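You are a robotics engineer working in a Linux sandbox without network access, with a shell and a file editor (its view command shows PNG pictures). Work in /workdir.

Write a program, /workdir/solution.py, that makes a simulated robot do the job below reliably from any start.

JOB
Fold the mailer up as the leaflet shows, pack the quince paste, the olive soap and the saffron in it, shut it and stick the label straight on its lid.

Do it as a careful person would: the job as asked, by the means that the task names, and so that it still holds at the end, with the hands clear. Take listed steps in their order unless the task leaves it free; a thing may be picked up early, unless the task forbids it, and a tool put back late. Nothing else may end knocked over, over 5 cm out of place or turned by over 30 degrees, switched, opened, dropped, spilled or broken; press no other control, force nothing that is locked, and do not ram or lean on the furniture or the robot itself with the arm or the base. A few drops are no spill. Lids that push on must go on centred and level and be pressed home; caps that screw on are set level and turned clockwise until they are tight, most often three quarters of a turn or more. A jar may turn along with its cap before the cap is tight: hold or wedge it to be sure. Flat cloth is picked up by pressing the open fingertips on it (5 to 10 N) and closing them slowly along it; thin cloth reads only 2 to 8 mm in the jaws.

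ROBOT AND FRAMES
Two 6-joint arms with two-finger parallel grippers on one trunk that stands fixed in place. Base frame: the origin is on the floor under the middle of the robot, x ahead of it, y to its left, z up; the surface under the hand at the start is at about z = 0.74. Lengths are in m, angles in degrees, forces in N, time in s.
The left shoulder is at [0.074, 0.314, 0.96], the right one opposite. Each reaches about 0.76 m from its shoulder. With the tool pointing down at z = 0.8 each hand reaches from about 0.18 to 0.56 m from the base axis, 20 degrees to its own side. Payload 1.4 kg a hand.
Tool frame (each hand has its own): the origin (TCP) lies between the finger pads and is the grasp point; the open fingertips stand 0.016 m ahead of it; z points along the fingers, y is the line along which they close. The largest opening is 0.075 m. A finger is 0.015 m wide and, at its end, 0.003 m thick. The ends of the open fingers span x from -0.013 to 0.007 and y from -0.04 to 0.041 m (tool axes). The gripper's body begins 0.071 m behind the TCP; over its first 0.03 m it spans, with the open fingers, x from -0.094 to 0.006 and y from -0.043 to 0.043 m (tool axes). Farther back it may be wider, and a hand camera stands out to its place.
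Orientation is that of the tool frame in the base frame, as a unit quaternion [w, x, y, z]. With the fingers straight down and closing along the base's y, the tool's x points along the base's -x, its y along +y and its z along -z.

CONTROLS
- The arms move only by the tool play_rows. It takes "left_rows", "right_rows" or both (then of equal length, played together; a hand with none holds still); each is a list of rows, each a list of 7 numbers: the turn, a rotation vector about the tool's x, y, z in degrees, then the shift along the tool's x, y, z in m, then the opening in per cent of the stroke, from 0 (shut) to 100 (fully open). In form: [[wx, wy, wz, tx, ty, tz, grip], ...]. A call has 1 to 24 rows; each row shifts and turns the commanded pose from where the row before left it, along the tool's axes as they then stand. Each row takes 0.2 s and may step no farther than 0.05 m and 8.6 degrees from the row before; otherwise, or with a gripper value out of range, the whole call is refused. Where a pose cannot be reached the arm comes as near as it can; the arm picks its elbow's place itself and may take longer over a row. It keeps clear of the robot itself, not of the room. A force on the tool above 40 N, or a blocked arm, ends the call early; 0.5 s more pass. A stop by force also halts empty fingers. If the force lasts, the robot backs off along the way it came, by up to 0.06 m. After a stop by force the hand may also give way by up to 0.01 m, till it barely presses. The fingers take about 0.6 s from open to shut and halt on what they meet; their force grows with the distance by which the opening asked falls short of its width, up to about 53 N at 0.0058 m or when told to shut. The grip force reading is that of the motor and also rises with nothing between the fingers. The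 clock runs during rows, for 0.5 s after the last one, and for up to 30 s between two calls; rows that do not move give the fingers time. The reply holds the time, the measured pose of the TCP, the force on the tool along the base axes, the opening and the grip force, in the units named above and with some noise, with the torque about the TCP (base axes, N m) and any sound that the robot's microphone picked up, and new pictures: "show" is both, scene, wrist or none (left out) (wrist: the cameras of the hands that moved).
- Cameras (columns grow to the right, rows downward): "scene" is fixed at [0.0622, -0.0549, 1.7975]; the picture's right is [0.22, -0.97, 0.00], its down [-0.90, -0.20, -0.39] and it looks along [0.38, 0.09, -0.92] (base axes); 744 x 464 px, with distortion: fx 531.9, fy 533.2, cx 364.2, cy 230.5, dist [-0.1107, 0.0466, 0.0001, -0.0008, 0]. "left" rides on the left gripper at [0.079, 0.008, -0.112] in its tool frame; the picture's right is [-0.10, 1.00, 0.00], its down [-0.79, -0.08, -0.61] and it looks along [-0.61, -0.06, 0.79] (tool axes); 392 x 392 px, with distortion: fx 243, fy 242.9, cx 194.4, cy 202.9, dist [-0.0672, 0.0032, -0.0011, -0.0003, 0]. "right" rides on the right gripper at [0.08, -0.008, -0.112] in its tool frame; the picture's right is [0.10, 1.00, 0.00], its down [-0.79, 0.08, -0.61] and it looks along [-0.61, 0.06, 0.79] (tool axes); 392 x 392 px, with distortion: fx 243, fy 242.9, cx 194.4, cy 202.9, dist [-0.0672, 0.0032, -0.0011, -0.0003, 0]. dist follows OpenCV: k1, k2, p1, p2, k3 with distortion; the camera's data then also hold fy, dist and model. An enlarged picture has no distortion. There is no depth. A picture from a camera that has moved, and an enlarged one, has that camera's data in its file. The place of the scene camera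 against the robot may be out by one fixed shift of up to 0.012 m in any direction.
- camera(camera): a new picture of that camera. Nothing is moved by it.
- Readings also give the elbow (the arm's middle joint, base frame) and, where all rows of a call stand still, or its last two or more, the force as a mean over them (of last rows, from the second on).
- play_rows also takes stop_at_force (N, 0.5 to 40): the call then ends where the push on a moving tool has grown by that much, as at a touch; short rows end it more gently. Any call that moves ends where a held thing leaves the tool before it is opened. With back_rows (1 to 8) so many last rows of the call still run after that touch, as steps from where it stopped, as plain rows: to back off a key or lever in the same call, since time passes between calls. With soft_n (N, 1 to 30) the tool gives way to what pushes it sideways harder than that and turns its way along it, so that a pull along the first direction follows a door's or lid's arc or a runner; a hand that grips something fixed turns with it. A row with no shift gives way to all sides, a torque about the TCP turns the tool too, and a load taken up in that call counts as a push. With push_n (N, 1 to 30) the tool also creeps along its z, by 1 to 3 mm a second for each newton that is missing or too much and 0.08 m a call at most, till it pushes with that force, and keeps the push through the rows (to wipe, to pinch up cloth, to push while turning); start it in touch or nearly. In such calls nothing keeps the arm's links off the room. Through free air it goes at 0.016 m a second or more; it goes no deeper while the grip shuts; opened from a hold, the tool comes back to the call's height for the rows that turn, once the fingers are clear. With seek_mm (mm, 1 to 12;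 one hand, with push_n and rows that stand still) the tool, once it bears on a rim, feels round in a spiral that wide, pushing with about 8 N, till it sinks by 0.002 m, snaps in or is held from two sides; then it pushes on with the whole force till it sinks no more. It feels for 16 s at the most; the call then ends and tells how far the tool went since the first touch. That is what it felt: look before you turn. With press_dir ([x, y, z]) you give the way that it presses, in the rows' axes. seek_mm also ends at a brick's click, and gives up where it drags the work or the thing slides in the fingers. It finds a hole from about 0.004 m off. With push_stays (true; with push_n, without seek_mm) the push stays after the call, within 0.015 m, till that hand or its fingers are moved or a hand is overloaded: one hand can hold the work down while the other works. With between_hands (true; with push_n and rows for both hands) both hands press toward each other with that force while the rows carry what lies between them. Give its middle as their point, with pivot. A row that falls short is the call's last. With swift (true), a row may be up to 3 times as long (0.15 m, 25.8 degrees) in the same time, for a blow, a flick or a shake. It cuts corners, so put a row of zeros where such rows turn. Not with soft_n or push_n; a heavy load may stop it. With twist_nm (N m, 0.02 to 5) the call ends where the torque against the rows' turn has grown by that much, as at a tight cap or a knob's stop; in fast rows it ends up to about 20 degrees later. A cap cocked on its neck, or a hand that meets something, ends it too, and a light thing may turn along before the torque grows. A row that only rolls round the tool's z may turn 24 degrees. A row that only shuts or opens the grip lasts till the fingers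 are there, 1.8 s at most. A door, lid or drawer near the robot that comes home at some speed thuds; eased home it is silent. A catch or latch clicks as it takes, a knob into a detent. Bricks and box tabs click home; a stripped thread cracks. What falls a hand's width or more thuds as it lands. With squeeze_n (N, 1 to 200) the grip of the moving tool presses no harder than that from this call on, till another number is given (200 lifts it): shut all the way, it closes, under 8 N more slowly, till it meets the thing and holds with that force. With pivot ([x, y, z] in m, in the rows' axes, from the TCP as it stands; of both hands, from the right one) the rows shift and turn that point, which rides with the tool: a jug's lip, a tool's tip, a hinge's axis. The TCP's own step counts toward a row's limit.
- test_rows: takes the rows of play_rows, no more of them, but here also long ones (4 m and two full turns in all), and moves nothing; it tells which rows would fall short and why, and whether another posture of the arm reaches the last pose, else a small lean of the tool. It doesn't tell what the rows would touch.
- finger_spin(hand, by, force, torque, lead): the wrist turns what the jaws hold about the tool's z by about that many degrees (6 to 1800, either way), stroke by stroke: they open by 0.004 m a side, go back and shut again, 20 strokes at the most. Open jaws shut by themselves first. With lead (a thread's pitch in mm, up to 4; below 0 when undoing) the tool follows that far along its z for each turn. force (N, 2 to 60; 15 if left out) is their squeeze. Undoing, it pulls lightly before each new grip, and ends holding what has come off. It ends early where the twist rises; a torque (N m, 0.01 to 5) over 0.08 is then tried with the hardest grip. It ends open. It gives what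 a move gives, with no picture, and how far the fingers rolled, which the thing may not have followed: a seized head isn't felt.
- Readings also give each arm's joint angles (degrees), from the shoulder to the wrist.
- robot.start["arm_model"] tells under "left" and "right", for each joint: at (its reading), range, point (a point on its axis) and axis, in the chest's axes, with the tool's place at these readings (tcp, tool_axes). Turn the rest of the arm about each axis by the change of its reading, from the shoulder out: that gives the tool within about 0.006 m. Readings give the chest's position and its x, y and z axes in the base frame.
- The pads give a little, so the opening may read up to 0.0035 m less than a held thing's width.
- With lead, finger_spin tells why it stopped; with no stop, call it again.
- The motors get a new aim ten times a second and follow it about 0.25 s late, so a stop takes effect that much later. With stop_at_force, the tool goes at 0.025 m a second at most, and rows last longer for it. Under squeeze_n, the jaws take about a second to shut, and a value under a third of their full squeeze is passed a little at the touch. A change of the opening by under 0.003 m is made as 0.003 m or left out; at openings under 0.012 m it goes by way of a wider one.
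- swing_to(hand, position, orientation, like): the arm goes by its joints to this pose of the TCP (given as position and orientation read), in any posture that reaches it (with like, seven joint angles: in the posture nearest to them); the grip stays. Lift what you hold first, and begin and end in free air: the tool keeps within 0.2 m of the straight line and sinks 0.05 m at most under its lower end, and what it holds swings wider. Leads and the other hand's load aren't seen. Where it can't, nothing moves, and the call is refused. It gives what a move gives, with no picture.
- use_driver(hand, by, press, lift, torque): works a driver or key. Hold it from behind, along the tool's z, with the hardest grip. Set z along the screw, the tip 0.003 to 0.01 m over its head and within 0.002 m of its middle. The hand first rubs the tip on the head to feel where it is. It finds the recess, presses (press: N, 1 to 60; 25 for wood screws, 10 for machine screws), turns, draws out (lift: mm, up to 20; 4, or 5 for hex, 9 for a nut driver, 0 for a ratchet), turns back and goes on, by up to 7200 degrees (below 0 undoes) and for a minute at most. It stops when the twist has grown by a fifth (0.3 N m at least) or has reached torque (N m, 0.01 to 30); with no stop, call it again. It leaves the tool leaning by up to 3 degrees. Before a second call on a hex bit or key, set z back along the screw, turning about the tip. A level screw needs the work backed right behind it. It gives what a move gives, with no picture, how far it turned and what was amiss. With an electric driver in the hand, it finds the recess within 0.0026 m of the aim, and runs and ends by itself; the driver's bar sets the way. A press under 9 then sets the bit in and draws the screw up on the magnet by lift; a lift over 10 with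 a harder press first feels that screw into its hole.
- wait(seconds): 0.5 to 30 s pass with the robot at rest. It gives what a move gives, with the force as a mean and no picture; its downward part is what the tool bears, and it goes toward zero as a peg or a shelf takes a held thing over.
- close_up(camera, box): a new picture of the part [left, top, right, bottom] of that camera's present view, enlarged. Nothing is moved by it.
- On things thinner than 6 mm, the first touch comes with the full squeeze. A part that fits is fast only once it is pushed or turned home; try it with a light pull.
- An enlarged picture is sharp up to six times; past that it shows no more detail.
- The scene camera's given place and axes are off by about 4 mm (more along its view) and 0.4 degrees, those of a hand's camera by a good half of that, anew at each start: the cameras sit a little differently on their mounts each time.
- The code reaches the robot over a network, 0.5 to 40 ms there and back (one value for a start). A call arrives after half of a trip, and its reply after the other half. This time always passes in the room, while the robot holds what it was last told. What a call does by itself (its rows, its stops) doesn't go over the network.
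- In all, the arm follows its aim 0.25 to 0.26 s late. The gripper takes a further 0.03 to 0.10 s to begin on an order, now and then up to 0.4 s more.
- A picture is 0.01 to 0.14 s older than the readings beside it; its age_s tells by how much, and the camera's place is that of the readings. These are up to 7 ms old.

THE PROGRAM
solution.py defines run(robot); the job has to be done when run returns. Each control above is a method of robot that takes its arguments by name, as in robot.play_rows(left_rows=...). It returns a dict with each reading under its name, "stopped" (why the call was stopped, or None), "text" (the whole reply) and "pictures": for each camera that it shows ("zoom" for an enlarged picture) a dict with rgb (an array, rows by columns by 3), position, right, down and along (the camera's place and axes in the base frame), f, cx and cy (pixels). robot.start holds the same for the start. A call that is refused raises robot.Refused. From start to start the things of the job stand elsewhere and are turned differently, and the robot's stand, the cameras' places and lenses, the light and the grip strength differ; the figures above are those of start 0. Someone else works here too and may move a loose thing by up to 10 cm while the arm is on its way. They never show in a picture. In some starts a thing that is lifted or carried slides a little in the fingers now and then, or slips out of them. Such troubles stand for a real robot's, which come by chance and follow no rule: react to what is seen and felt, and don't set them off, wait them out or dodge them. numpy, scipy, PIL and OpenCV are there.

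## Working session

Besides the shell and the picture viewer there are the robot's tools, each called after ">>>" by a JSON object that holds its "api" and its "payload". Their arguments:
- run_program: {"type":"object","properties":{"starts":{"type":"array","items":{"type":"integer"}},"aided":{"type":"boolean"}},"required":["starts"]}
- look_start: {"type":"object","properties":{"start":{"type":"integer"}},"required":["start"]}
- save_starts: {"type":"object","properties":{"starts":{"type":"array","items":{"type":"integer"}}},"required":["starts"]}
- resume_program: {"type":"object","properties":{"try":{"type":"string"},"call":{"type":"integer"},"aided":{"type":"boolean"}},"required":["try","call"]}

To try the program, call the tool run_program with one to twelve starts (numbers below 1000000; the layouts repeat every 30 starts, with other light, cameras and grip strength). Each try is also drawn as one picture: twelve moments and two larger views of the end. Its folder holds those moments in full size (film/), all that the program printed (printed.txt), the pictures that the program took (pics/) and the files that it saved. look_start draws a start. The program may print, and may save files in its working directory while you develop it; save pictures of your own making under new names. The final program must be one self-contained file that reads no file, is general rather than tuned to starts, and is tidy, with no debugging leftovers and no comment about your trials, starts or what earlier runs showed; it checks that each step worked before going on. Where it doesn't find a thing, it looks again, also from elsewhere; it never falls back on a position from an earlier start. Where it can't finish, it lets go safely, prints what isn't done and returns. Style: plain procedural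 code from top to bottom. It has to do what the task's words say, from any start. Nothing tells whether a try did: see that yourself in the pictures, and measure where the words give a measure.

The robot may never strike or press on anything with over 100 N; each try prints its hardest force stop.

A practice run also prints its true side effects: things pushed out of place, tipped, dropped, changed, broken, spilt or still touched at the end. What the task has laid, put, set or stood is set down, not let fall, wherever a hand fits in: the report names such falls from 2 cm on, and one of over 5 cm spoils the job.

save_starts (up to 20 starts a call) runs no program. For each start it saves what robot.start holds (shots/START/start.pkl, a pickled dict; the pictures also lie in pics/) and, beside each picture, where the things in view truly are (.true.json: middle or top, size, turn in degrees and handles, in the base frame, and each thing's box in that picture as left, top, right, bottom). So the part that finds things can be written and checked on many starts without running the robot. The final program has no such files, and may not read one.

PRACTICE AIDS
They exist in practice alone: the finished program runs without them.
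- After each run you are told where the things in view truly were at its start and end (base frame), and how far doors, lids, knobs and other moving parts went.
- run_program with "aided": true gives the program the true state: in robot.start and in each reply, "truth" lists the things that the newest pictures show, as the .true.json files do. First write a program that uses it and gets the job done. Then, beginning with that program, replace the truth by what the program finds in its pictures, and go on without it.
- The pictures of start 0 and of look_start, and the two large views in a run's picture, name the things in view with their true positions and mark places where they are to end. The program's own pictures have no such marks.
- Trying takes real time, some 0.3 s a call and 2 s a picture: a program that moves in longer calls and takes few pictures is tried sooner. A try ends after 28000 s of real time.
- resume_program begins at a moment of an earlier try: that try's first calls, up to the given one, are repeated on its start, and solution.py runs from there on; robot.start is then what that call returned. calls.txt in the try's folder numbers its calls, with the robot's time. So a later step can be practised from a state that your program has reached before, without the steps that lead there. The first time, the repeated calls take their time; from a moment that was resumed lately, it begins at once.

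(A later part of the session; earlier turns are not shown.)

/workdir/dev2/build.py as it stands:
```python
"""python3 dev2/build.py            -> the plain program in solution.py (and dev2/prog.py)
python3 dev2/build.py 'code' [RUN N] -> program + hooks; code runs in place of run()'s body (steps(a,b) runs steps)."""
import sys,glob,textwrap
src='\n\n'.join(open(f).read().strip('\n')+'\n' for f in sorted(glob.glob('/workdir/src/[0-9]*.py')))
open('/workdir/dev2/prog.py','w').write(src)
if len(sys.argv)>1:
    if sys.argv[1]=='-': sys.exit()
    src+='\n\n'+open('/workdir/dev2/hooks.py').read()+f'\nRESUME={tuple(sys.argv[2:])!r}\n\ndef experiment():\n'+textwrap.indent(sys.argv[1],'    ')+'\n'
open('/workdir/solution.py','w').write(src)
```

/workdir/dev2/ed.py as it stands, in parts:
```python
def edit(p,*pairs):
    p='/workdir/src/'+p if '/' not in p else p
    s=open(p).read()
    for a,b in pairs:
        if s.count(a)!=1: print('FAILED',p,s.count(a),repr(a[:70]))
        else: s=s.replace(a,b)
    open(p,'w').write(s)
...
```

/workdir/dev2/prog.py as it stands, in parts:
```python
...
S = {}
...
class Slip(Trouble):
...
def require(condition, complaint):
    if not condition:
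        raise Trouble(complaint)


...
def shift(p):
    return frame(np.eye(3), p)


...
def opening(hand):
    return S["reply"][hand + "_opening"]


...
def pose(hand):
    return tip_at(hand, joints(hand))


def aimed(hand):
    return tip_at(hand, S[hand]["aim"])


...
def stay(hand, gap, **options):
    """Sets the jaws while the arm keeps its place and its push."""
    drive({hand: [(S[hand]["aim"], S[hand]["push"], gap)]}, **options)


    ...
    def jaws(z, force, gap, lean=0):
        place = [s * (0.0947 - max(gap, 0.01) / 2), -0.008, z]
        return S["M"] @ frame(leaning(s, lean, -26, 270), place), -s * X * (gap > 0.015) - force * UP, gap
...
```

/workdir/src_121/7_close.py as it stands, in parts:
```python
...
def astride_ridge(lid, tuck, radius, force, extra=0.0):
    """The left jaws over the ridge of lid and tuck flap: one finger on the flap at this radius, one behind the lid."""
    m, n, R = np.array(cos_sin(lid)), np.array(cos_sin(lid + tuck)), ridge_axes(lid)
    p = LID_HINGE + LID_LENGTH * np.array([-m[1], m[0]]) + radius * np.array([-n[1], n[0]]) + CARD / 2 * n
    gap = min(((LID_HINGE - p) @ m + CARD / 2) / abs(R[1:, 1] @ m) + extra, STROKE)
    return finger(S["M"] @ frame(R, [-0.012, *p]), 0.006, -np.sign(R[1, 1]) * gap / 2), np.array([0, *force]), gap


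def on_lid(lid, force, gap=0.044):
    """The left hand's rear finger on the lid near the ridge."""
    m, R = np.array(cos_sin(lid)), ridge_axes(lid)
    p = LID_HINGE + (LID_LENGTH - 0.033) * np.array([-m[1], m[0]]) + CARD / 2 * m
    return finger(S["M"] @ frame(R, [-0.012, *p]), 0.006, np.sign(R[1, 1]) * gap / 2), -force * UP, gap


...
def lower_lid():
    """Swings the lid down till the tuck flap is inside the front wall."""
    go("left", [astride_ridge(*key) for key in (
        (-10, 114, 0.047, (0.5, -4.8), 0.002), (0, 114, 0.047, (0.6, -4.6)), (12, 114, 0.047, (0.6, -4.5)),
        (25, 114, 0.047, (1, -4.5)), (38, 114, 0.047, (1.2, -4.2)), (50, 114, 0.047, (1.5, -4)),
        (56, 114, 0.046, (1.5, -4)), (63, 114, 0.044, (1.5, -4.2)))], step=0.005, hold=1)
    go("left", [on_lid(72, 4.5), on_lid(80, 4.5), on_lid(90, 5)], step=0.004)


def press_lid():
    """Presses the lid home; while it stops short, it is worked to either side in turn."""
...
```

```bash
cd /workdir; cat > /tmp/e.py <<'E'
import sys; sys.path.insert(0,'/workdir/dev2')
from ed import *
edit('7_close.py',('''    """Swings the lid down till the tuck flap is inside the front wall."""
    go("left", [astride_ridge(*key) for key in (
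        (-10, 114, 0.047, (0.5, -4.8), 0.002), (0, 114, 0.047, (0.6, -4.6)), (12, 114, 0.047, (0.6, -4.5)),
        (25, 114, 0.047, (1, -4.5)), (38, 114, 0.047, (1.2, -4.2)), (50, 114, 0.047, (1.5, -4)),
        (56, 114, 0.046, (1.5, -4)), (63, 114, 0.044, (1.5, -4.2)))], step=0.005, hold=1)
''','''    """Swings the lid down till the tuck flap is inside the front wall; it backs up if the ridge wedges in the jaws."""
    way = [astride_ridge(*key) for key in (
        (-10, 114, 0.047, (0.5, -4.8), 0.002), (0, 114, 0.047, (0.6, -4.6)), (12, 114, 0.047, (0.6, -4.5)),
        (25, 114, 0.047, (1, -4.5)), (38, 114, 0.047, (1.2, -4.2)), (50, 114, 0.047, (1.5, -4)),
        (56, 114, 0.046, (1.5, -4)), (63, 114, 0.044, (1.5, -4.2)))]
    go("left", way, step=0.005, hold=1)
    for radius in (0.043, 0.04, 0.04):
        if (pose("left") - aimed("left"))[2, 3] < 0.012:
            break
        stay("left", opening("left") + 0.005)
        go("left", astride_ridge(38, 114, radius, (0, -3), 0.01), step=0.005)
        go("left", [astride_ridge(lid, 114, radius, (1, -4.2)) for lid in (42, 50, 56, 63)], step=0.005, hold=1)
'''))
E
python3 /tmp/e.py; cat > /tmp/prov.txt <<'E'
global go
_go = go
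cnt = []
def go(hand, way, **kw):
    if not cnt:
        cnt.append(1)
        _go("left", way[:5], step=0.005)
        _go("left", [astride_ridge(40, 114, 0.064, (1.2, -3), -0.003)], step=0.005, hold=2)
        return _go("left", way[5:], **kw)
    _go(hand, way, **kw)
lower_lid()
press_lid()
E
python3 dev2/build.py "$(cat /tmp/prov.txt)" 121_start254 1127
```

```text
(no output)
```

>>> {"api": "resume_program", "payload": {"try": "121_start254", "call": 1127, "aided": true}}

```text
start 254: the program ran to its end; ended at 1166 s after 64 calls; force stops 0; side effects: parcel lid is still touched; parcel flap is still touched; picture: runs/127_start254/film.png
truly, at the start (base frame, m): mailer middle [0.509, 0.035, 0.741], turned -157.0 degrees; quince paste middle [0.426, 0.251, 0.749], turned -124.0 degrees; mailer inside top [0.51, 0.032, 0.743], turned -157.0 degrees; olive soap middle [0.579, 0.296, 0.749], turned -40.0 degrees; saffron middle [0.334, -0.195, 0.748], turned 109.0 degrees; label middle [0.419, -0.346, 0.815], turned -72.0 degrees; mailer right back ear middle [0.437, -0.087, 0.741], turned to 0.0 degrees (shut 90.0, open 0.0); mailer right lid wing middle [0.478, -0.164, 0.741], turned to 0.0 degrees (shut 90.0, open 0.0); mailer right inner wall middle [0.327, -0.041, 0.741], turned to 0.0 degrees (shut 90.0, open 0.0); mailer right wall top middle [0.359, -0.028, 0.741], turned to 0.0 degrees (shut 90.0, open 0.0); label feeder middle [0.458, -0.333, 0.777], turned -72.0 degrees; mailer right outer wall middle [0.392, -0.014, 0.741], turned to -0.0 degrees (shut 90.0, open 0.0); mailer lid middle [0.575, -0.123, 0.741], turned to -0.0 degrees (shut 90.0, open 0.0); mailer back wall middle [0.542, -0.045, 0.741], turned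 to -0.0 degrees (shut 90.0, open 0.0); mailer right front ear middle [0.371, 0.069, 0.741], turned to -0.0 degrees (shut 90.0, open 0.0); mailer tuck flap middle [0.607, -0.197, 0.741], turned to -0.0 degrees (shut 90.0, open 0.0)
truly, at the end (base frame, m): mailer middle [0.312, 0.101, 0.786], turned -91.0 degrees; quince paste middle [0.328, 0.101, 0.795], turned 179.0 degrees; mailer inside top [0.317, 0.101, 0.787], turned -91.0 degrees; olive soap middle [0.337, 0.148, 0.793], turned -1.0 degrees; saffron middle [0.339, 0.058, 0.796], turned 179.0 degrees; label middle [0.419, -0.346, 0.815], turned -72.0 degrees; mailer lid middle [0.381, 0.104, 0.898], turned to -1.8 degrees (shut 90.0, open 0.0); mailer tuck flap middle [0.359, 0.107, 0.952], turned to 92.6 degrees (shut 90.0, open 0.0); mailer left lid wing middle [0.359, 0.183, 0.898], turned to 99.2 degrees (shut 90.0, open 0.0); mailer left wall top middle [0.32, 0.193, 0.848], turned to 81.5 degrees (shut 90.0, open 0.0); mailer right lid wing middle [0.356, 0.027, 0.904], turned to 99.4 degrees (shut 90.0, open 0.0); mailer back wall middle [0.37, 0.101, 0.814], turned to 88.7 degrees (shut 90.0, open 0.0); mailer left back ear middle [0.348, 0.191, 0.811], turned to 89.5 degrees (shut 90.0, open 0.0); mailer left inner wall middle [0.317, 0.188, 0.817], turned to 97.8 degrees (shut 90.0, open 0.0); mailer left outer wall middle [0.317, 0.195, 0.815], turned to 89.6 degrees (shut 90.0, open 0.0); mailer front wall middle [0.262, 0.103, 0.823], turned to 90.5 degrees (shut 90.0, open 0.0)
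truly, parts that move: mailer right back ear turns from 90 (shut) to 0 (open) degrees: 0 at the start, 0 to 0 on the way, 0 at the end; mailer right lid wing turns from 90 (shut) to 0 (open) degrees: 0 at the start, 0 to 99.6 on the way, 99.4 at the end; mailer right inner wall turns from 90 (shut) to 0 (open) degrees: 0 at the start, 0 to 0 on the way, 0 at the end; mailer right wall top turns from 90 (shut) to 0 (open) degrees: 0 at the start, 0 to 84.8 on the way, 84.8 at the end; mailer right outer wall turns from 90 (shut) to 0 (open) degrees: -0 at the start, -0 to -0 on the way, -0 at the end; mailer lid turns from 90 (shut) to 0 (open) degrees: -0 at the start, -8.7 to 53 on the way, -1.8 at the end; mailer back wall turns from 90 (shut) to 0 (open) degrees: -0 at the start, -0 to 91.2 on the way, 88.7 at the end; mailer right front ear turns from 90 (shut) to 0 (open) degrees: -0 at the start, -0 to -0 on the way, -0 at the end
```

```bash
/tmp/l
```

```text
1129 lower_lid:1994 |l p[-10,-10,123] e[-2,2,6] F[-2,0,8] g48/4 |M(409,101,-89.7) t0 fr90 LW99 li32 RW100 tu115
1131 lower_lid:1994 |l p[-7,-3,106] e[0,11,5] F[-1,-1,5] g64 |M(410,101,-89.7) t0 fr90 LW99 li27 RW100 tu106
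1133 lower_lid:1994 |l p[-5,-4,100] e[3,17,16] F[-2,-2,11] g56/9 |M(408,98,-88.7) t0 fr90 LW99 li31 RW100 tu115
1135 stay:488 |l p[-5,-3,98] e[2,18,15] F[-1,-1,7] g61 |M(408,98,-88.7) t0 fr90 LW99 li28 RW99 tu89
1137 lower_lid:1999 |l p[-13,-7,112] e[-5,0,-9] F[-1,-2,2] g56/15 |M(385,103,-90.7) t0 fr90 LW99 li10 RW99 tu88
1139 lower_lid:2000 |l p[-9,1,103] e[-1,22,19] F[-2,-2,11] g56/28 |M(388,101,-88.7) t11 fr90 LW99 li34 RW99 tu92
1141 stay:488 |l p[-9,-1,99] e[-2,20,14] F[-2,-2,10] g62 |M(396,101,-92.7) t2 fr90 LW99 li29 RW99 tu93
1143 lower_lid:1999 |l p[-17,-14,109] e[-9,-7,-14] F[0,-4,-2] g57/32 |M(375,106,-92.7) t0 fr90 LW99 li9 RW99 tu92
1145 lower_lid:2000 |l p[-10,-4,100] e[-3,19,14] F[-2,-2,11] g56/53 |M(382,102,-90.7) t10 fr90 LW99 li32 RW99 tu96
1147 stay:488 |l p[-11,-5,98] e[-3,18,12] F[-1,-2,11] g62 |M(383,102,-90.7) t10 fr90 LW99 li34 RW99 tu96
1149 lower_lid:1999 |l p[-15,-12,110] e[-7,-5,-14] F[0,-3,-1] g57/32 |M(377,105,-92.7) t0 fr90 LW99 li10 RW99 tu92
1151 lower_lid:2000 |l p[-10,-3,100] e[-2,19,14] F[-3,-2,11] g56/53 |M(382,102,-90.7) t11 fr90 LW99 li34 RW99 tu96
1153 lower_lid:2001 |l p[-10,24,96] e[-3,65,24] F[0,3,11] g56/53 |M(388,104,-92.7) t36 fr90 LW99 li46 RW99 tu92
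1155 press_lid:2008 |l p[-10,24,94] e[-2,65,22] F[1,2,14] g56/53 |M(388,105,-93.7) t37 fr90 LW99 li49 RW99 tu92
1157 press_lid:2011 |l p[-13,8,111] e[-5,48,22] F[-2,6,6] g56/53 |M(380,104,-92.7) t14 fr90 LW99 li21 RW99 tu92
1159 press_lid:2008 |l p[-8,26,93] e[0,66,21] F[-2,3,16] g56/53 |M(387,104,-93.7) t37 fr90 LW99 li50 RW99 tu92
1161 press_lid:2011 |l p[-13,7,111] e[-5,48,22] F[-1,4,4] g56/53 |M(379,104,-92.7) t15 fr90 LW99 li22 RW99 tu92
1163 press_lid:2008 |l p[-11,23,92] e[-3,63,19] F[3,2,16] g56/54 |M(384,105,-93.7) t38 fr90 LW99 li51 RW99 tu92
1165 press_lid:2011 |l p[-8,-2,107] e[0,38,18] F[-1,1,2] g56/53 |M(357,98,-92.7) t30 fr90 LW99 li34 RW99 tu92
1167 press_lid:2008 |l p[-3,9,92] e[4,49,20] F[-2,0,17] g56/53 |M(363,98,-93.7) t42 fr91 LW99 li53 RW99 tu93
1169 press_lid:2011 |l p[-8,-2,107] e[0,38,18] F[0,2,3] g56/53 |M(357,98,-92.7) t30 fr90 LW99 li34 RW99 tu92
1171 press_lid:2008 |l p[-6,6,93] e[2,47,21] F[3,3,16] g56/53 |M(363,98,-92.7) t42 fr91 LW99 li52 RW99 tu93
1173 press_lid:2011 |l p[-7,-3,106] e[1,38,18] F[-1,1,2] g56/53 |M(356,98,-92.7) t30 fr91 LW99 li34 RW99 tu92
1175 press_lid:2008 |l p[-4,9,93] e[4,49,20] F[-2,3,17] g56/52 |M(362,98,-93.7) t42 fr91 LW99 li53 RW99 tu93
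1177 press_lid:2011 |l p[-7,-2,106] e[1,38,17] F[-1,0,3] g56/53 |M(357,98,-92.7) t32 fr90 LW99 li36 RW99 tu92
1179 press_lid:2008 |l p[-6,7,93] e[2,47,21] F[4,3,16] g56/53 |M(362,98,-92.7) t43 fr91 LW99 li52 RW99 tu93
1181 press_lid:2011 |l p[-7,-3,106] e[1,37,18] F[-1,1,3] g56/53 |M(355,98,-92.7) t31 fr91 LW99 li34 RW99 tu92
1183 press_lid:2008 |l p[-3,8,93] e[4,49,20] F[-2,3,17] g56/53 |M(361,98,-92.7) t42 fr91 LW99 li53 RW99 tu93
1185 press_lid:2011 |l p[-8,-4,107] e[0,36,18] F[0,2,2] g56/53 |M(355,98,-92.7) t31 fr90 LW99 li34 RW99 tu92
1187 press_lid:2008 |l p[-6,6,93] e[1,46,21] F[4,1,17] g56/53 |M(361,99,-92.7) t43 fr91 LW99 li52 RW99 tu93
1189 press_lid:2011 |l p[-8,-4,105] e[0,36,16] F[-1,0,3] g56/52 |M(354,99,-92.7) t32 fr90 LW99 li36 RW99 tu92
1191 press_lid:2012 |l p[-13,-60,156] e[-6,0,-7] F[0,1,-4] g56/53 |M(305,101,-90.7) t6 fr90 LW99 li-2 RW99 tu93
```

```bash
cd /workdir; cp src_121/7_close.py src/7_close.py; cat > /tmp/mk.sh <<'E'
#!/bin/bash
# dgap dy dz
cd /workdir; python3 dev2/build.py "S['M'] = S['M'] @ shift([0, $2e-3, $3e-3])
keys = [(-10, 114, 0.047, (0.5, -4.8), 0.002), (0, 114, 0.047, (0.6, -4.6)), (12, 114, 0.047, (0.6, -4.5)),
        (25, 114, 0.047, (1, -4.5)), (38, 114, 0.047, (1.2, -4.2), $1e-3*0.6), (50, 114, 0.047, (1.5, -4), $1e-3),
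        (56, 114, 0.046, (1.5, -4), $1e-3), (63, 114, 0.044, (1.5, -4.2), $1e-3)]
way = [astride_ridge(*k) for k in keys]
go('left', way[:6], step=0.005)
go('left', way[6:7], step=0.005)
go('left', way[7:], step=0.005, hold=1)
go('left', [on_lid(72, 4.5), on_lid(80, 4.5), on_lid(90, 5)], step=0.004)
" 121_start254 1127
E
chmod +x /tmp/mk.sh; /tmp/mk.sh -3 0 4
```

```text
(no output)
```

>>> {"api": "resume_program", "payload": {"try": "121_start254", "call": 1127, "aided": true}}

```text
start 254: the program ran to its end; ended at 1112 s after 10 calls; force stops 0; side effects: parcel lid is still touched; picture: runs/128_start254/film.png
truly, at the start (base frame, m): mailer middle [0.509, 0.035, 0.741], turned -157.0 degrees; quince paste middle [0.426, 0.251, 0.749], turned -124.0 degrees; mailer inside top [0.51, 0.032, 0.743], turned -157.0 degrees; olive soap middle [0.579, 0.296, 0.749], turned -40.0 degrees; saffron middle [0.334, -0.195, 0.748], turned 109.0 degrees; label middle [0.419, -0.346, 0.815], turned -72.0 degrees; mailer right back ear middle [0.437, -0.087, 0.741], turned to 0.0 degrees (shut 90.0, open 0.0); mailer right lid wing middle [0.478, -0.164, 0.741], turned to 0.0 degrees (shut 90.0, open 0.0); mailer right inner wall middle [0.327, -0.041, 0.741], turned to 0.0 degrees (shut 90.0, open 0.0); mailer right wall top middle [0.359, -0.028, 0.741], turned to 0.0 degrees (shut 90.0, open 0.0); label feeder middle [0.458, -0.333, 0.777], turned -72.0 degrees; mailer right outer wall middle [0.392, -0.014, 0.741], turned to -0.0 degrees (shut 90.0, open 0.0); mailer lid middle [0.575, -0.123, 0.741], turned to -0.0 degrees (shut 90.0, open 0.0); mailer back wall middle [0.542, -0.045, 0.741], turned to -0.0 degrees (shut 90.0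, open 0.0); mailer right front ear middle [0.371, 0.069, 0.741], turned to -0.0 degrees (shut 90.0, open 0.0); mailer tuck flap middle [0.607, -0.197, 0.741], turned to -0.0 degrees (shut 90.0, open 0.0)
truly, at the end (base frame, m): label middle [0.419, -0.346, 0.815], turned -72.0 degrees; mailer lid middle [0.422, 0.098, 0.804], turned to 91.3 degrees (shut 90.0, open 0.0); mailer tuck flap middle [0.37, 0.098, 0.773], turned to 88.3 degrees (shut 90.0, open 0.0); mailer front wall middle [0.367, 0.098, 0.774], turned to 89.2 degrees (shut 90.0, open 0.0); mailer left wall top middle [0.421, 0.188, 0.807], turned to 81.4 degrees (shut 90.0, open 0.0); mailer left lid wing middle [0.423, 0.176, 0.781], turned to 99.2 degrees (shut 90.0, open 0.0); mailer left inner wall middle [0.421, 0.184, 0.776], turned to 97.9 degrees (shut 90.0, open 0.0); mailer left outer wall middle [0.421, 0.191, 0.774], turned to 89.6 degrees (shut 90.0, open 0.0); mailer back wall middle [0.475, 0.098, 0.774], turned to 91.2 degrees (shut 90.0, open 0.0); mailer right lid wing middle [0.423, 0.02, 0.781], turned to 99.3 degrees (shut 90.0, open 0.0); mailer right wall top middle [0.422, 0.008, 0.807], turned to 84.8 degrees (shut 90.0, open 0.0); mailer right inner wall middle [0.422, 0.011, 0.775], turned to 94.7 degrees (shut 90.0, open 0.0); mailer right outer wall middle [0.422, 0.004, 0.774], turned to 89.6 degrees (shut 90.0, open 0.0); label feeder middle [0.458, -0.333, 0.777], turned -72.0 degrees
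truly, parts that move: mailer right back ear turns from 90 (shut) to 0 (open) degrees: 0 at the start, 0 to 0 on the way, 0 at the end; mailer right lid wing turns from 90 (shut) to 0 (open) degrees: 0 at the start, 0 to 99.6 on the way, 99.3 at the end; mailer right inner wall turns from 90 (shut) to 0 (open) degrees: 0 at the start, 0 to 94.7 on the way, 94.7 at the end; mailer right wall top turns from 90 (shut) to 0 (open) degrees: 0 at the start, 0 to 84.8 on the way, 84.8 at the end; mailer right outer wall turns from 90 (shut) to 0 (open) degrees: -0 at the start, -0 to 89.6 on the way, 89.6 at the end; mailer lid turns from 90 (shut) to 0 (open) degrees: -0 at the start, -8.7 to 91.3 on the way, 91.3 at the end; mailer back wall turns from 90 (shut) to 0 (open) degrees: -0 at the start, -0 to 91.2 on the way, 91.2 at the end; mailer right front ear turns from 90 (shut) to 0 (open) degrees: -0 at the start, -0 to -0 on the way, -0 at the end
```

```bash
/tmp/l; /tmp/mk.sh -3 6 0
```

```text
1129 1105s :0 |l p[-8,-10,117] e[0,6,8] F[0,2,6] g47/4 |M(413,99,-89.7) t0 fr90 LW99 li36 RW100 tu115
1131 1106s :0 |l p[-8,-15,108] e[0,5,8] F[0,0,4] g46/3 |M(414,98,-89.7) t0 fr90 LW99 li43 RW100 tu115
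1133 1107s :0 |l p[-7,-17,95] e[1,5,3] F[-1,-2,7] g50/2 |M(415,98,-89.7) t0 fr90 LW99 li52 RW100 tu114
1135 1109s :0 |l p[-6,-18,84] e[1,4,1] F[-1,-1,6] g51/3 |M(417,98,-89.7) t0 fr90 LW99 li62 RW99 tu113
1137 1112s :0 |l p[-11,-35,67] e[-3,5,-6] F[0,-4,4] g44 |M(415,99,-89.7) t0 fr89 LW99 li91 RW99 tu88
```

>>> {"api": "resume_program", "payload": {"try": "121_start254", "call": 1127, "aided": true}}

```text
start 254: the program ran to its end; ended at 1111 s after 10 calls; force stops 0; side effects: parcel lid is still touched; picture: runs/129_start254/film.png
truly, at the start (base frame, m): mailer middle [0.509, 0.035, 0.741], turned -157.0 degrees; quince paste middle [0.426, 0.251, 0.749], turned -124.0 degrees; mailer inside top [0.51, 0.032, 0.743], turned -157.0 degrees; olive soap middle [0.579, 0.296, 0.749], turned -40.0 degrees; saffron middle [0.334, -0.195, 0.748], turned 109.0 degrees; label middle [0.419, -0.346, 0.815], turned -72.0 degrees; mailer right back ear middle [0.437, -0.087, 0.741], turned to 0.0 degrees (shut 90.0, open 0.0); mailer right lid wing middle [0.478, -0.164, 0.741], turned to 0.0 degrees (shut 90.0, open 0.0); mailer right inner wall middle [0.327, -0.041, 0.741], turned to 0.0 degrees (shut 90.0, open 0.0); mailer right wall top middle [0.359, -0.028, 0.741], turned to 0.0 degrees (shut 90.0, open 0.0); label feeder middle [0.458, -0.333, 0.777], turned -72.0 degrees; mailer right outer wall middle [0.392, -0.014, 0.741], turned to -0.0 degrees (shut 90.0, open 0.0); mailer lid middle [0.575, -0.123, 0.741], turned to -0.0 degrees (shut 90.0, open 0.0); mailer back wall middle [0.542, -0.045, 0.741], turned to -0.0 degrees (shut 90.0, open 0.0); mailer right front ear middle [0.371, 0.069, 0.741], turned to -0.0 degrees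 (shut 90.0, open 0.0); mailer tuck flap middle [0.607, -0.197, 0.741], turned to -0.0 degrees (shut 90.0, open 0.0)
truly, at the end (base frame, m): label middle [0.419, -0.346, 0.815], turned -72.0 degrees; mailer lid middle [0.427, 0.098, 0.804], turned to 91.4 degrees (shut 90.0, open 0.0); mailer front wall middle [0.373, 0.096, 0.774], turned to 89.2 degrees (shut 90.0, open 0.0); mailer tuck flap middle [0.376, 0.096, 0.773], turned to 88.2 degrees (shut 90.0, open 0.0); mailer left wall top middle [0.424, 0.188, 0.807], turned to 81.4 degrees (shut 90.0, open 0.0); mailer left lid wing middle [0.425, 0.176, 0.781], turned to 99.3 degrees (shut 90.0, open 0.0); mailer left inner wall middle [0.424, 0.184, 0.776], turned to 97.9 degrees (shut 90.0, open 0.0); mailer left outer wall middle [0.423, 0.192, 0.774], turned to 89.6 degrees (shut 90.0, open 0.0); mailer back wall middle [0.48, 0.1, 0.774], turned to 91.2 degrees (shut 90.0, open 0.0); mailer right lid wing middle [0.431, 0.02, 0.781], turned to 99.4 degrees (shut 90.0, open 0.0); mailer right wall top middle [0.431, 0.008, 0.807], turned to 84.8 degrees (shut 90.0, open 0.0); mailer right inner wall middle [0.43, 0.012, 0.775], turned to 94.6 degrees (shut 90.0, open 0.0); mailer right outer wall middle [0.431, 0.005, 0.774], turned to 89.6 degrees (shut 90.0, open 0.0); label feeder middle [0.458, -0.333, 0.777], turned -72.0 degrees
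truly, parts that move: mailer right back ear turns from 90 (shut) to 0 (open) degrees: 0 at the start, 0 to 0 on the way, 0 at the end; mailer right lid wing turns from 90 (shut) to 0 (open) degrees: 0 at the start, 0 to 99.6 on the way, 99.4 at the end; mailer right inner wall turns from 90 (shut) to 0 (open) degrees: 0 at the start, 0 to 94.6 on the way, 94.6 at the end; mailer right wall top turns from 90 (shut) to 0 (open) degrees: 0 at the start, 0 to 84.8 on the way, 84.8 at the end; mailer right outer wall turns from 90 (shut) to 0 (open) degrees: -0 at the start, -0 to 89.6 on the way, 89.6 at the end; mailer lid turns from 90 (shut) to 0 (open) degrees: -0 at the start, -8.7 to 91.4 on the way, 91.4 at the end; mailer back wall turns from 90 (shut) to 0 (open) degrees: -0 at the start, -0 to 91.2 on the way, 91.2 at the end; mailer right front ear turns from 90 (shut) to 0 (open) degrees: -0 at the start, -0 to -0 on the way, -0 at the end
```

```bash
/tmp/l; /tmp/mk.sh 0 6 0
```

```text
1129 1105s :0 |l p[-7,-18,110] e[1,1,6] F[-1,0,7] g48/3 |M(416,99,-88.7) t0 fr90 LW99 li44 RW100 tu115
1131 1106s :0 |l p[-6,-18,106] e[2,2,6] F[0,0,5] g48/4 |M(417,98,-88.7) t0 fr90 LW99 li47 RW100 tu115
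1133 1107s :0 |l p[-5,-19,95] e[2,3,3] F[0,0,5] g48/2 |M(422,98,-88.7) t0 fr90 LW99 li58 RW100 tu114
1135 1108s :0 |l p[-7,-21,82] e[1,1,-1] F[-1,0,6] g51 |M(425,98,-89.7) t0 fr90 LW99 li69 RW99 tu104
1137 1111s :0 |l p[-11,-38,71] e[-4,3,-2] F[0,-5,6] g44 |M(420,99,-87.7) t0 fr89 LW99 li91 RW99 tu88
```

>>> {"api": "resume_program", "payload": {"try": "121_start254", "call": 1127, "aided": true}}

```text
start 254: the program ran to its end; ended at 1113 s after 10 calls; force stops 0; side effects: parcel lid is still touched; picture: runs/130_start254/film.png
truly, at the start (base frame, m): mailer middle [0.509, 0.035, 0.741], turned -157.0 degrees; quince paste middle [0.426, 0.251, 0.749], turned -124.0 degrees; mailer inside top [0.51, 0.032, 0.743], turned -157.0 degrees; olive soap middle [0.579, 0.296, 0.749], turned -40.0 degrees; saffron middle [0.334, -0.195, 0.748], turned 109.0 degrees; label middle [0.419, -0.346, 0.815], turned -72.0 degrees; mailer right back ear middle [0.437, -0.087, 0.741], turned to 0.0 degrees (shut 90.0, open 0.0); mailer right lid wing middle [0.478, -0.164, 0.741], turned to 0.0 degrees (shut 90.0, open 0.0); mailer right inner wall middle [0.327, -0.041, 0.741], turned to 0.0 degrees (shut 90.0, open 0.0); mailer right wall top middle [0.359, -0.028, 0.741], turned to 0.0 degrees (shut 90.0, open 0.0); label feeder middle [0.458, -0.333, 0.777], turned -72.0 degrees; mailer right outer wall middle [0.392, -0.014, 0.741], turned to -0.0 degrees (shut 90.0, open 0.0); mailer lid middle [0.575, -0.123, 0.741], turned to -0.0 degrees (shut 90.0, open 0.0); mailer back wall middle [0.542, -0.045, 0.741], turned to -0.0 degrees (shut 90.0, open 0.0); mailer right front ear middle [0.371, 0.069, 0.741], turned to -0.0 degrees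 (shut 90.0, open 0.0); mailer tuck flap middle [0.607, -0.197, 0.741], turned to -0.0 degrees (shut 90.0, open 0.0)
truly, at the end (base frame, m): label middle [0.419, -0.346, 0.815], turned -72.0 degrees; mailer lid middle [0.425, 0.098, 0.804], turned to 91.4 degrees (shut 90.0, open 0.0); mailer tuck flap middle [0.374, 0.097, 0.773], turned to 88.2 degrees (shut 90.0, open 0.0); mailer front wall middle [0.371, 0.097, 0.774], turned to 89.2 degrees (shut 90.0, open 0.0); mailer left wall top middle [0.424, 0.189, 0.807], turned to 81.4 degrees (shut 90.0, open 0.0); mailer left lid wing middle [0.425, 0.177, 0.781], turned to 99.3 degrees (shut 90.0, open 0.0); mailer left inner wall middle [0.424, 0.185, 0.776], turned to 97.9 degrees (shut 90.0, open 0.0); mailer left outer wall middle [0.424, 0.192, 0.774], turned to 89.6 degrees (shut 90.0, open 0.0); mailer back wall middle [0.479, 0.099, 0.774], turned to 91.2 degrees (shut 90.0, open 0.0); mailer right lid wing middle [0.428, 0.02, 0.781], turned to 99.4 degrees (shut 90.0, open 0.0); mailer right wall top middle [0.427, 0.008, 0.807], turned to 84.7 degrees (shut 90.0, open 0.0); mailer right inner wall middle [0.427, 0.012, 0.775], turned to 94.6 degrees (shut 90.0, open 0.0); mailer right outer wall middle [0.427, 0.005, 0.774], turned to 89.6 degrees (shut 90.0, open 0.0); label feeder middle [0.458, -0.333, 0.777], turned -72.0 degrees
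truly, parts that move: mailer right back ear turns from 90 (shut) to 0 (open) degrees: 0 at the start, 0 to 0 on the way, 0 at the end; mailer right lid wing turns from 90 (shut) to 0 (open) degrees: 0 at the start, 0 to 99.6 on the way, 99.4 at the end; mailer right inner wall turns from 90 (shut) to 0 (open) degrees: 0 at the start, 0 to 94.6 on the way, 94.6 at the end; mailer right wall top turns from 90 (shut) to 0 (open) degrees: 0 at the start, 0 to 84.8 on the way, 84.7 at the end; mailer right outer wall turns from 90 (shut) to 0 (open) degrees: -0 at the start, -0 to 89.6 on the way, 89.6 at the end; mailer lid turns from 90 (shut) to 0 (open) degrees: -0 at the start, -8.7 to 91.4 on the way, 91.4 at the end; mailer back wall turns from 90 (shut) to 0 (open) degrees: -0 at the start, -0 to 91.2 on the way, 91.2 at the end; mailer right front ear turns from 90 (shut) to 0 (open) degrees: -0 at the start, -0 to -0 on the way, -0 at the end
```

```bash
/tmp/l
```

```text
1129 1106s :0 |l p[-7,-19,104] e[0,1,3] F[1,1,2] g51/6 |M(417,99,-88.7) t0 fr90 LW99 li47 RW100 tu115
1131 1107s :0 |l p[-6,-18,94] e[2,3,1] F[-1,-2,6] g51/4 |M(421,98,-88.7) t0 fr90 LW99 li55 RW99 tu115
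1133 1108s :0 |l p[-8,-19,84] e[0,2,1] F[-1,-3,6] g54/2 |M(423,99,-88.7) t0 fr90 LW99 li64 RW99 tu109
1135 1111s :0 |l p[-4,-24,95] e[4,17,22] F[0,0,0] g44 |M(419,99,-88.7) t0 fr90 LW99 li67 RW99 tu105
  !! 1135 :0 stopped in row 8 (left hand): the held thing left the tool  
1137 1112s :0 |l p[-11,-35,71] e[-3,5,-2] F[0,-2,6] g44 |M(418,99,-88.7) t0 fr89 LW99 li91 RW99 tu88
```

```bash
cd /workdir; cat > /tmp/e.py <<'E'
import sys; sys.path.insert(0,'/workdir/dev2')
from ed import *
edit('7_close.py',('''        (25, 114, 0.047, (1, -4.5)), (38, 114, 0.047, (1.2, -4.2)), (50, 114, 0.047, (1.5, -4)),
        (56, 114, 0.046, (1.5, -4)), (63, 114, 0.044, (1.5, -4.2)))], step=0.005, hold=1)
''','''        (25, 114, 0.047, (1, -4.5)), (38, 114, 0.047, (1.2, -4.2), -0.002), (50, 114, 0.047, (1.5, -4), -0.003),
        (56, 114, 0.046, (1.5, -4), -0.003), (63, 114, 0.044, (1.5, -4.2), -0.003))], step=0.005, hold=1)
    require((pose("left") - aimed("left"))[2, 3] < 0.016, "the lid doesn't come down")
'''))
E
python3 /tmp/e.py; python3 dev2/build.py 'S["M"] = S["M"] @ shift([0,-0.006,-0.003])
lower_lid()' 121_start254 1127;  /tmp/g 121_start248 140 170; sed -n 1,120p src/6_fold.py
```

```text
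140 drag:1441 |l p[-70,-60,43] e[1,0,0] F[0,-2,2] g0 |r p[63,66,43] e[2,-1,0] F[0,1,1] g0/43 |M(423,27,-146.2) t0 
142 drag:1442 |l p[-71,-61,4] e[1,0,2] F[-2,2,12] g0 |r p[62,64,2] e[1,-3,-1] F[-2,1,9] g0/44 |M(423,27,-146.2) t0 
144 drag:1443 |l p[-7,-175,3] e[-3,-1,1] F[-3,4,6] g0 |r p[-17,0,2] e[-3,-11,-1] F[5,1,6] g0/44 |M(390,90,-115.2) t0 
146 drag:1444 |l p[-7,-173,44] e[-3,1,1] F[0,-1,-2] g0 |r p[-16,11,42] e[-2,0,-1] F[-5,-1,-1] g0/44 |M(390,90,-115.2) t0 
148 park:538 |l p[-85,-489,232] e[-2,0,4] F[0,0,-2] g75 |r p[453,305,229] e[2,-3,1] F[0,3,1] g75 |M(390,90,-115.2) t0 
152 drag:1441 |l p[-92,-15,42] e[0,0,-1] F[-1,-1,0] g11 |r p[88,22,40] e[0,-3,-3] F[3,-1,1] g0/43 |M(390,90,-115.2) t0 
154 drag:1442 |l p[-92,-16,4] e[1,-1,1] F[0,-1,11] g0/15 |r p[88,21,2] e[0,-4,-1] F[0,0,9] g0/44 |M(390,90,-115.2) t0 
156 drag:1443 |l p[-70,-75,1] e[-18,14,-2] F[-1,-1,0] g0 |r p[59,61,4] e[23,-13,1] F[-5,2,1] g0/44 |M(383,100,-90.2) t0 
  !! 156 drag:1443 stopped in row 6 (left hand): the force on the tool passed its limit at 40 N (the readings are from after the stop); the commanded pose is now the measured one  
158 settle:267 |M(383,100,-90.2) t0 
160 withdraw:2163 |l p[-68,-77,1] e[0,0,1] F[-2,1,-3] g0 |M(383,100,-90.2) t0 
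162 withdraw:2163 |l p[-72,-79,63] e[3,4,3] F[1,1,-2] g14 |M(384,106,-90.2) t0 
164 retreat:2150 |l p[-282,-319,231] e[0,-1,2] F[-2,0,1] g14 |M(384,106,-90.2) t0 
165 settle:267 |M(384,106,-90.2) t0 
167 withdraw:2163 |r p[52,58,5] e[-5,-5,2] F[3,-1,1] g14 |M(384,104,-90.2) t0 
169 withdraw:2163 |r p[73,58,62] e[0,-3,1] F[-4,2,0] g14 |M(384,104,-90.2) t0 
# ---------------------------------------------------------------- laying the blank out

WORK_PLACES = [level(x, y, 0) for x in (0.41, 0.395) for y in (0.10, 0.08, 0.12)]
MOST_TURN = 48
ROOM = cv2.distanceTransform(1 - blank_mask(0, 0.4, 0.002), cv2.DIST_L2, 5) * 0.002
FINGERS = np.array([(x, y, -d) for d in np.arange(0, 0.07, 0.002) for x in np.linspace(0.006, -0.008 - 0.67 * d, 5)
                    for y in np.array([-1, 1]) * np.interp(d, [0, 0.03, 0.07], [0.003, 0.007, 0.022])])


def room_round(M, obstacles):
    """How near the flat blank at M comes to the obstacles."""
    cells = apply(np.linalg.inv(M), obstacles)[:, 1::-1] / 0.002 + 200
    return ROOM[tuple(np.int32(np.clip(cells, 0, 400)).T)].min()


def next_place(home, obstacles):
    """Where one stroke should take the blank: on towards home, and clear of the obstacles."""
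    def cost(goal):
        lack = sum(max(margin - room_round(M, obstacles), 0) for M in between(S["M"], goal, 5))
        distance, angle = apart(goal, home)
        return 4 * lack + distance * np.interp(angle, [10, 40], [1, 0.4]) + 0.003 * angle
    margin = np.clip(room_round(home, obstacles) - 0.002, 0.002, 0.02)
    yaw = yaw_of(S["M"])
    turns = np.clip(-yaw, -MOST_TURN, MOST_TURN) * np.array([1, 0.6, 0.3, 0])
    goals = [level(x, y, yaw + turn) for x in np.arange(0.32, 0.48, 0.015) for y in np.arange(0.0, 0.21, 0.02)
             for turn in turns]
    return min((goal for goal in goals if apart(S["M"], goal)[0] < 0.13), key=cost)


def drag(goal, force=8):
    """Slides and turns the blank with a fingertip of each hand pressed on it; as they slip, they turn farther."""
    start, turn = S["M"], np.clip(1.5 * yaw_of(np.linalg.inv(S["M"]) @ goal), -MOST_TURN, MOST_TURN)
    goal = level(*goal[:2, 3], yaw_of(start) + turn)
    ahead, down, ways = np.clip(0.38 - min(start[0, 3], goal[0, 3]), 0, 0.05), [], []
    for hand in HANDS:
        spot = start[:3, :3].T @ rot(UP, 12 - turn / 2) @ [ahead, -0.095 * SIGN[hand], CARD / 2]
        points = np.array([apply(M, spot) for M in [start, *between(start, goal, 8)]])
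        out = (points - shoulder(hand)) * [1, 1, 0]
        lean = max(0.1, 3 * (np.linalg.norm(out, axis=1).max() - 0.44))
        R = tool_axes(lean * unit(out.mean(0)) + 0.1 * SIGN[hand] * Y - UP, -X)
        down.append(resting(frame(R, points[0])))
        ways.append([(resting(frame(R, b)), force * (0.55 * start[:3, :3].T @ unit(b - a) - UP))
                     for a, b in zip(points, points[1:])])
    fly("left", *(raised(T, 0.04) for T in down), gap=0.0)
    go("left", *([T, (T, -force * UP)] for T in down))
    go("left", *ways, step=0.012, hold=2)
    go("left", *([aimed(hand), raised(aimed(hand), 0.04)] for hand in HANDS), step=0.02)
    park()


def lies_near(M, distance, angle):
    return np.all(np.less(apart(S["M"], M), (distance, angle)))


def lay_out():
    """Brings the blank to the work place, its lid to the left, and refines the arms' calibration there."""
    obstacles = np.vstack([find_leaflet(), *(rim(*thing) for thing in S["things"].values())])
    home = min(WORK_PLACES, key=lambda M: apart(M, WORK_PLACES[0])[0] - 4 * min(room_round(M, obstacles), 0.014))
    find_blank()
    for _ in range(14):
        goal = next_place(home, obstacles)
        if lies_near(home, 0.015, 7) or lies_near(goal, 0.015, 7):
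            break
        drag(goal)
        if find_blank() and lies_near(home, 0.03, 10):
            break
    require(lies_near(home, 0.03, 10), "the blank can't be brought to the work place")
    for hand in HANDS:
        sight(hand, VIEWS[3:])


# ---------------------------------------------------------------- the front and back walls

def press(hand, spot, pointing, force, via=(0, -0.02, 0.06), camera=-X):
    """Holds the card down with the shut fingers."""
    T = resting(at(spot, pointing, camera))
    fly(hand, shifted(T, via), gap=0.0)
    go(hand, [raised(T, 0.01), T, (raised(T, -0.001), -force * UP)], step=0.015)


def clear_of_body(hand, x):
    """This place across the blank, or one farther out if the blank lies so near that the arm would meet the robot."""
    return x + np.clip(0.395 + S[hand]["errors"][6] - S["M"][0, 3], 0, 0.04)


def unpress(hand, via=(0, -0.02, 0.07)):
    T = aimed(hand)
    go(hand, [T, raised(T, 0.012), shifted(T, via)], step=0.025)


def against(name, angles, spot, R):
    """The pose in which the shut fingers just touch the panel's outer face at spot, and the way into that face."""
    F = panel_frames({**S["angles"], **angles})[name]
    points = FINGERS @ (F[:3, :3].T @ R).T + [*spot, 0]
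    depth = max(p[2] for p in points if within(name, p)) + CARD / 2
    return S["M"] @ frame(R, apply(F, [*spot, -depth])), F[:3, 2]


def sweep(name, spot, keys, axes, step=8):
    """A way that pushes a panel round its crease; each key is its angle, the force and what `axes` takes."""
    keys, way = np.array(keys, float), []
    for a, b in zip(keys, keys[1:]):
        for angle, force, *attitude in np.linspace(a, b, int(abs(b[0] - a[0]) / step) + 2)[bool(way):]:
            T, inward = against(name, {name: angle}, spot, axes(*attitude))
            way.append((T, force * inward))
    return way


def break_crease(name, along, length, hand="left", angle=55):
    """Lifts a flat flap: one finger pins its crease, the other grips its edge, and the hand rolls over."""
    _, point, axis, _ = PANELS[name]
    out, crease = np.cross(UP, axis), point + along * X
    pointing, arm = -UP - 0.05 * out, S[hand]
    inner = -np.sign(tool_axes(pointing, -X)[:, 1] @ out)

    def astride(gap, height):
        return finger(at(crease + (gap / 2 - 0.0005) * out + height * UP, pointing, -X), x=-0.001)

    def rolled(degrees):
        load = np.interp(degrees, [20, 45], [1, 0.55]) * (-22 * UP - out)
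```

>>> {"api": "resume_program", "payload": {"try": "121_start254", "call": 1127, "aided": true}}

```text
start 254: the program ran to its end; ended at 1112 s after 8 calls; force stops 0; side effects: parcel lid is still touched; picture: runs/131_start254/film.png
truly, at the start (base frame, m): mailer middle [0.509, 0.035, 0.741], turned -157.0 degrees; quince paste middle [0.426, 0.251, 0.749], turned -124.0 degrees; mailer inside top [0.51, 0.032, 0.743], turned -157.0 degrees; olive soap middle [0.579, 0.296, 0.749], turned -40.0 degrees; saffron middle [0.334, -0.195, 0.748], turned 109.0 degrees; label middle [0.419, -0.346, 0.815], turned -72.0 degrees; mailer right back ear middle [0.437, -0.087, 0.741], turned to 0.0 degrees (shut 90.0, open 0.0); mailer right lid wing middle [0.478, -0.164, 0.741], turned to 0.0 degrees (shut 90.0, open 0.0); mailer right inner wall middle [0.327, -0.041, 0.741], turned to 0.0 degrees (shut 90.0, open 0.0); mailer right wall top middle [0.359, -0.028, 0.741], turned to 0.0 degrees (shut 90.0, open 0.0); label feeder middle [0.458, -0.333, 0.777], turned -72.0 degrees; mailer right outer wall middle [0.392, -0.014, 0.741], turned to -0.0 degrees (shut 90.0, open 0.0); mailer lid middle [0.575, -0.123, 0.741], turned to -0.0 degrees (shut 90.0, open 0.0); mailer back wall middle [0.542, -0.045, 0.741], turned to -0.0 degrees (shut 90.0, open 0.0); mailer right front ear middle [0.371, 0.069, 0.741], turned to -0.0 degrees (shut 90.0, open 0.0); mailer tuck flap middle [0.607, -0.197, 0.741], turned to -0.0 degrees (shut 90.0, open 0.0)
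truly, at the end (base frame, m): label middle [0.419, -0.346, 0.815], turned -72.0 degrees; mailer lid middle [0.415, 0.101, 0.804], turned to 91.4 degrees (shut 90.0, open 0.0); mailer front wall middle [0.361, 0.1, 0.774], turned to 89.2 degrees (shut 90.0, open 0.0); mailer tuck flap middle [0.364, 0.1, 0.773], turned to 88.2 degrees (shut 90.0, open 0.0); mailer left wall top middle [0.414, 0.191, 0.807], turned to 81.4 degrees (shut 90.0, open 0.0); mailer left lid wing middle [0.415, 0.179, 0.781], turned to 99.3 degrees (shut 90.0, open 0.0); mailer left inner wall middle [0.414, 0.187, 0.776], turned to 97.9 degrees (shut 90.0, open 0.0); mailer back wall middle [0.468, 0.101, 0.774], turned to 91.1 degrees (shut 90.0, open 0.0); mailer right lid wing middle [0.417, 0.023, 0.78], turned to 99.4 degrees (shut 90.0, open 0.0); mailer right wall top middle [0.416, 0.011, 0.807], turned to 84.7 degrees (shut 90.0, open 0.0); mailer right inner wall middle [0.416, 0.014, 0.775], turned to 94.7 degrees (shut 90.0, open 0.0); mailer right outer wall middle [0.416, 0.007, 0.774], turned to 89.6 degrees (shut 90.0, open 0.0); label feeder middle [0.458, -0.333, 0.777], turned -72.0 degrees
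truly, parts that move: mailer right back ear turns from 90 (shut) to 0 (open) degrees: 0 at the start, 0 to 0 on the way, 0 at the end; mailer right lid wing turns from 90 (shut) to 0 (open) degrees: 0 at the start, 0 to 99.6 on the way, 99.4 at the end; mailer right inner wall turns from 90 (shut) to 0 (open) degrees: 0 at the start, 0 to 94.7 on the way, 94.7 at the end; mailer right wall top turns from 90 (shut) to 0 (open) degrees: 0 at the start, 0 to 84.8 on the way, 84.7 at the end; mailer right outer wall turns from 90 (shut) to 0 (open) degrees: -0 at the start, -0 to 89.6 on the way, 89.6 at the end; mailer lid turns from 90 (shut) to 0 (open) degrees: -0 at the start, -8.7 to 91.4 on the way, 91.4 at the end; mailer back wall turns from 90 (shut) to 0 (open) degrees: -0 at the start, -0 to 91.2 on the way, 91.1 at the end; mailer right front ear turns from 90 (shut) to 0 (open) degrees: -0 at the start, -0 to -0 on the way, -0 at the end
```

```bash
/tmp/l
```

```text
1129 lower_lid:1990 |l p[-9,-10,120] e[-1,5,8] F[0,1,6] g47/4 |M(409,101,-89.7) t0 fr90 LW99 li38 RW100 tu115
1131 lower_lid:1990 |l p[-7,-18,85] e[0,4,3] F[-1,-3,7] g52 |M(416,99,-89.7) t0 fr90 LW99 li69 RW99 tu105
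1133 lower_lid:1995 |l p[-11,-34,82] e[-4,6,9] F[0,0,0] g44 |M(411,100,-89.7) t0 fr89 LW99 li83 RW99 tu96
  !! 1133 lower_lid:1995 stopped in row 6 (left hand): the held thing left the tool  
1135 lower_lid:1995 |l p[-12,-42,74] e[-5,-2,2] F[-2,-4,8] g44 |M(408,102,-88.7) t0 fr89 LW99 li91 RW99 tu88
```

```bash
cd /workdir; awk 'length>120' src/*.py; python3 dev2/build.py 'steps(0,13,cheat=False)'; rm -rf src_132; cp -r src src_132
```

```text
(no output)
```

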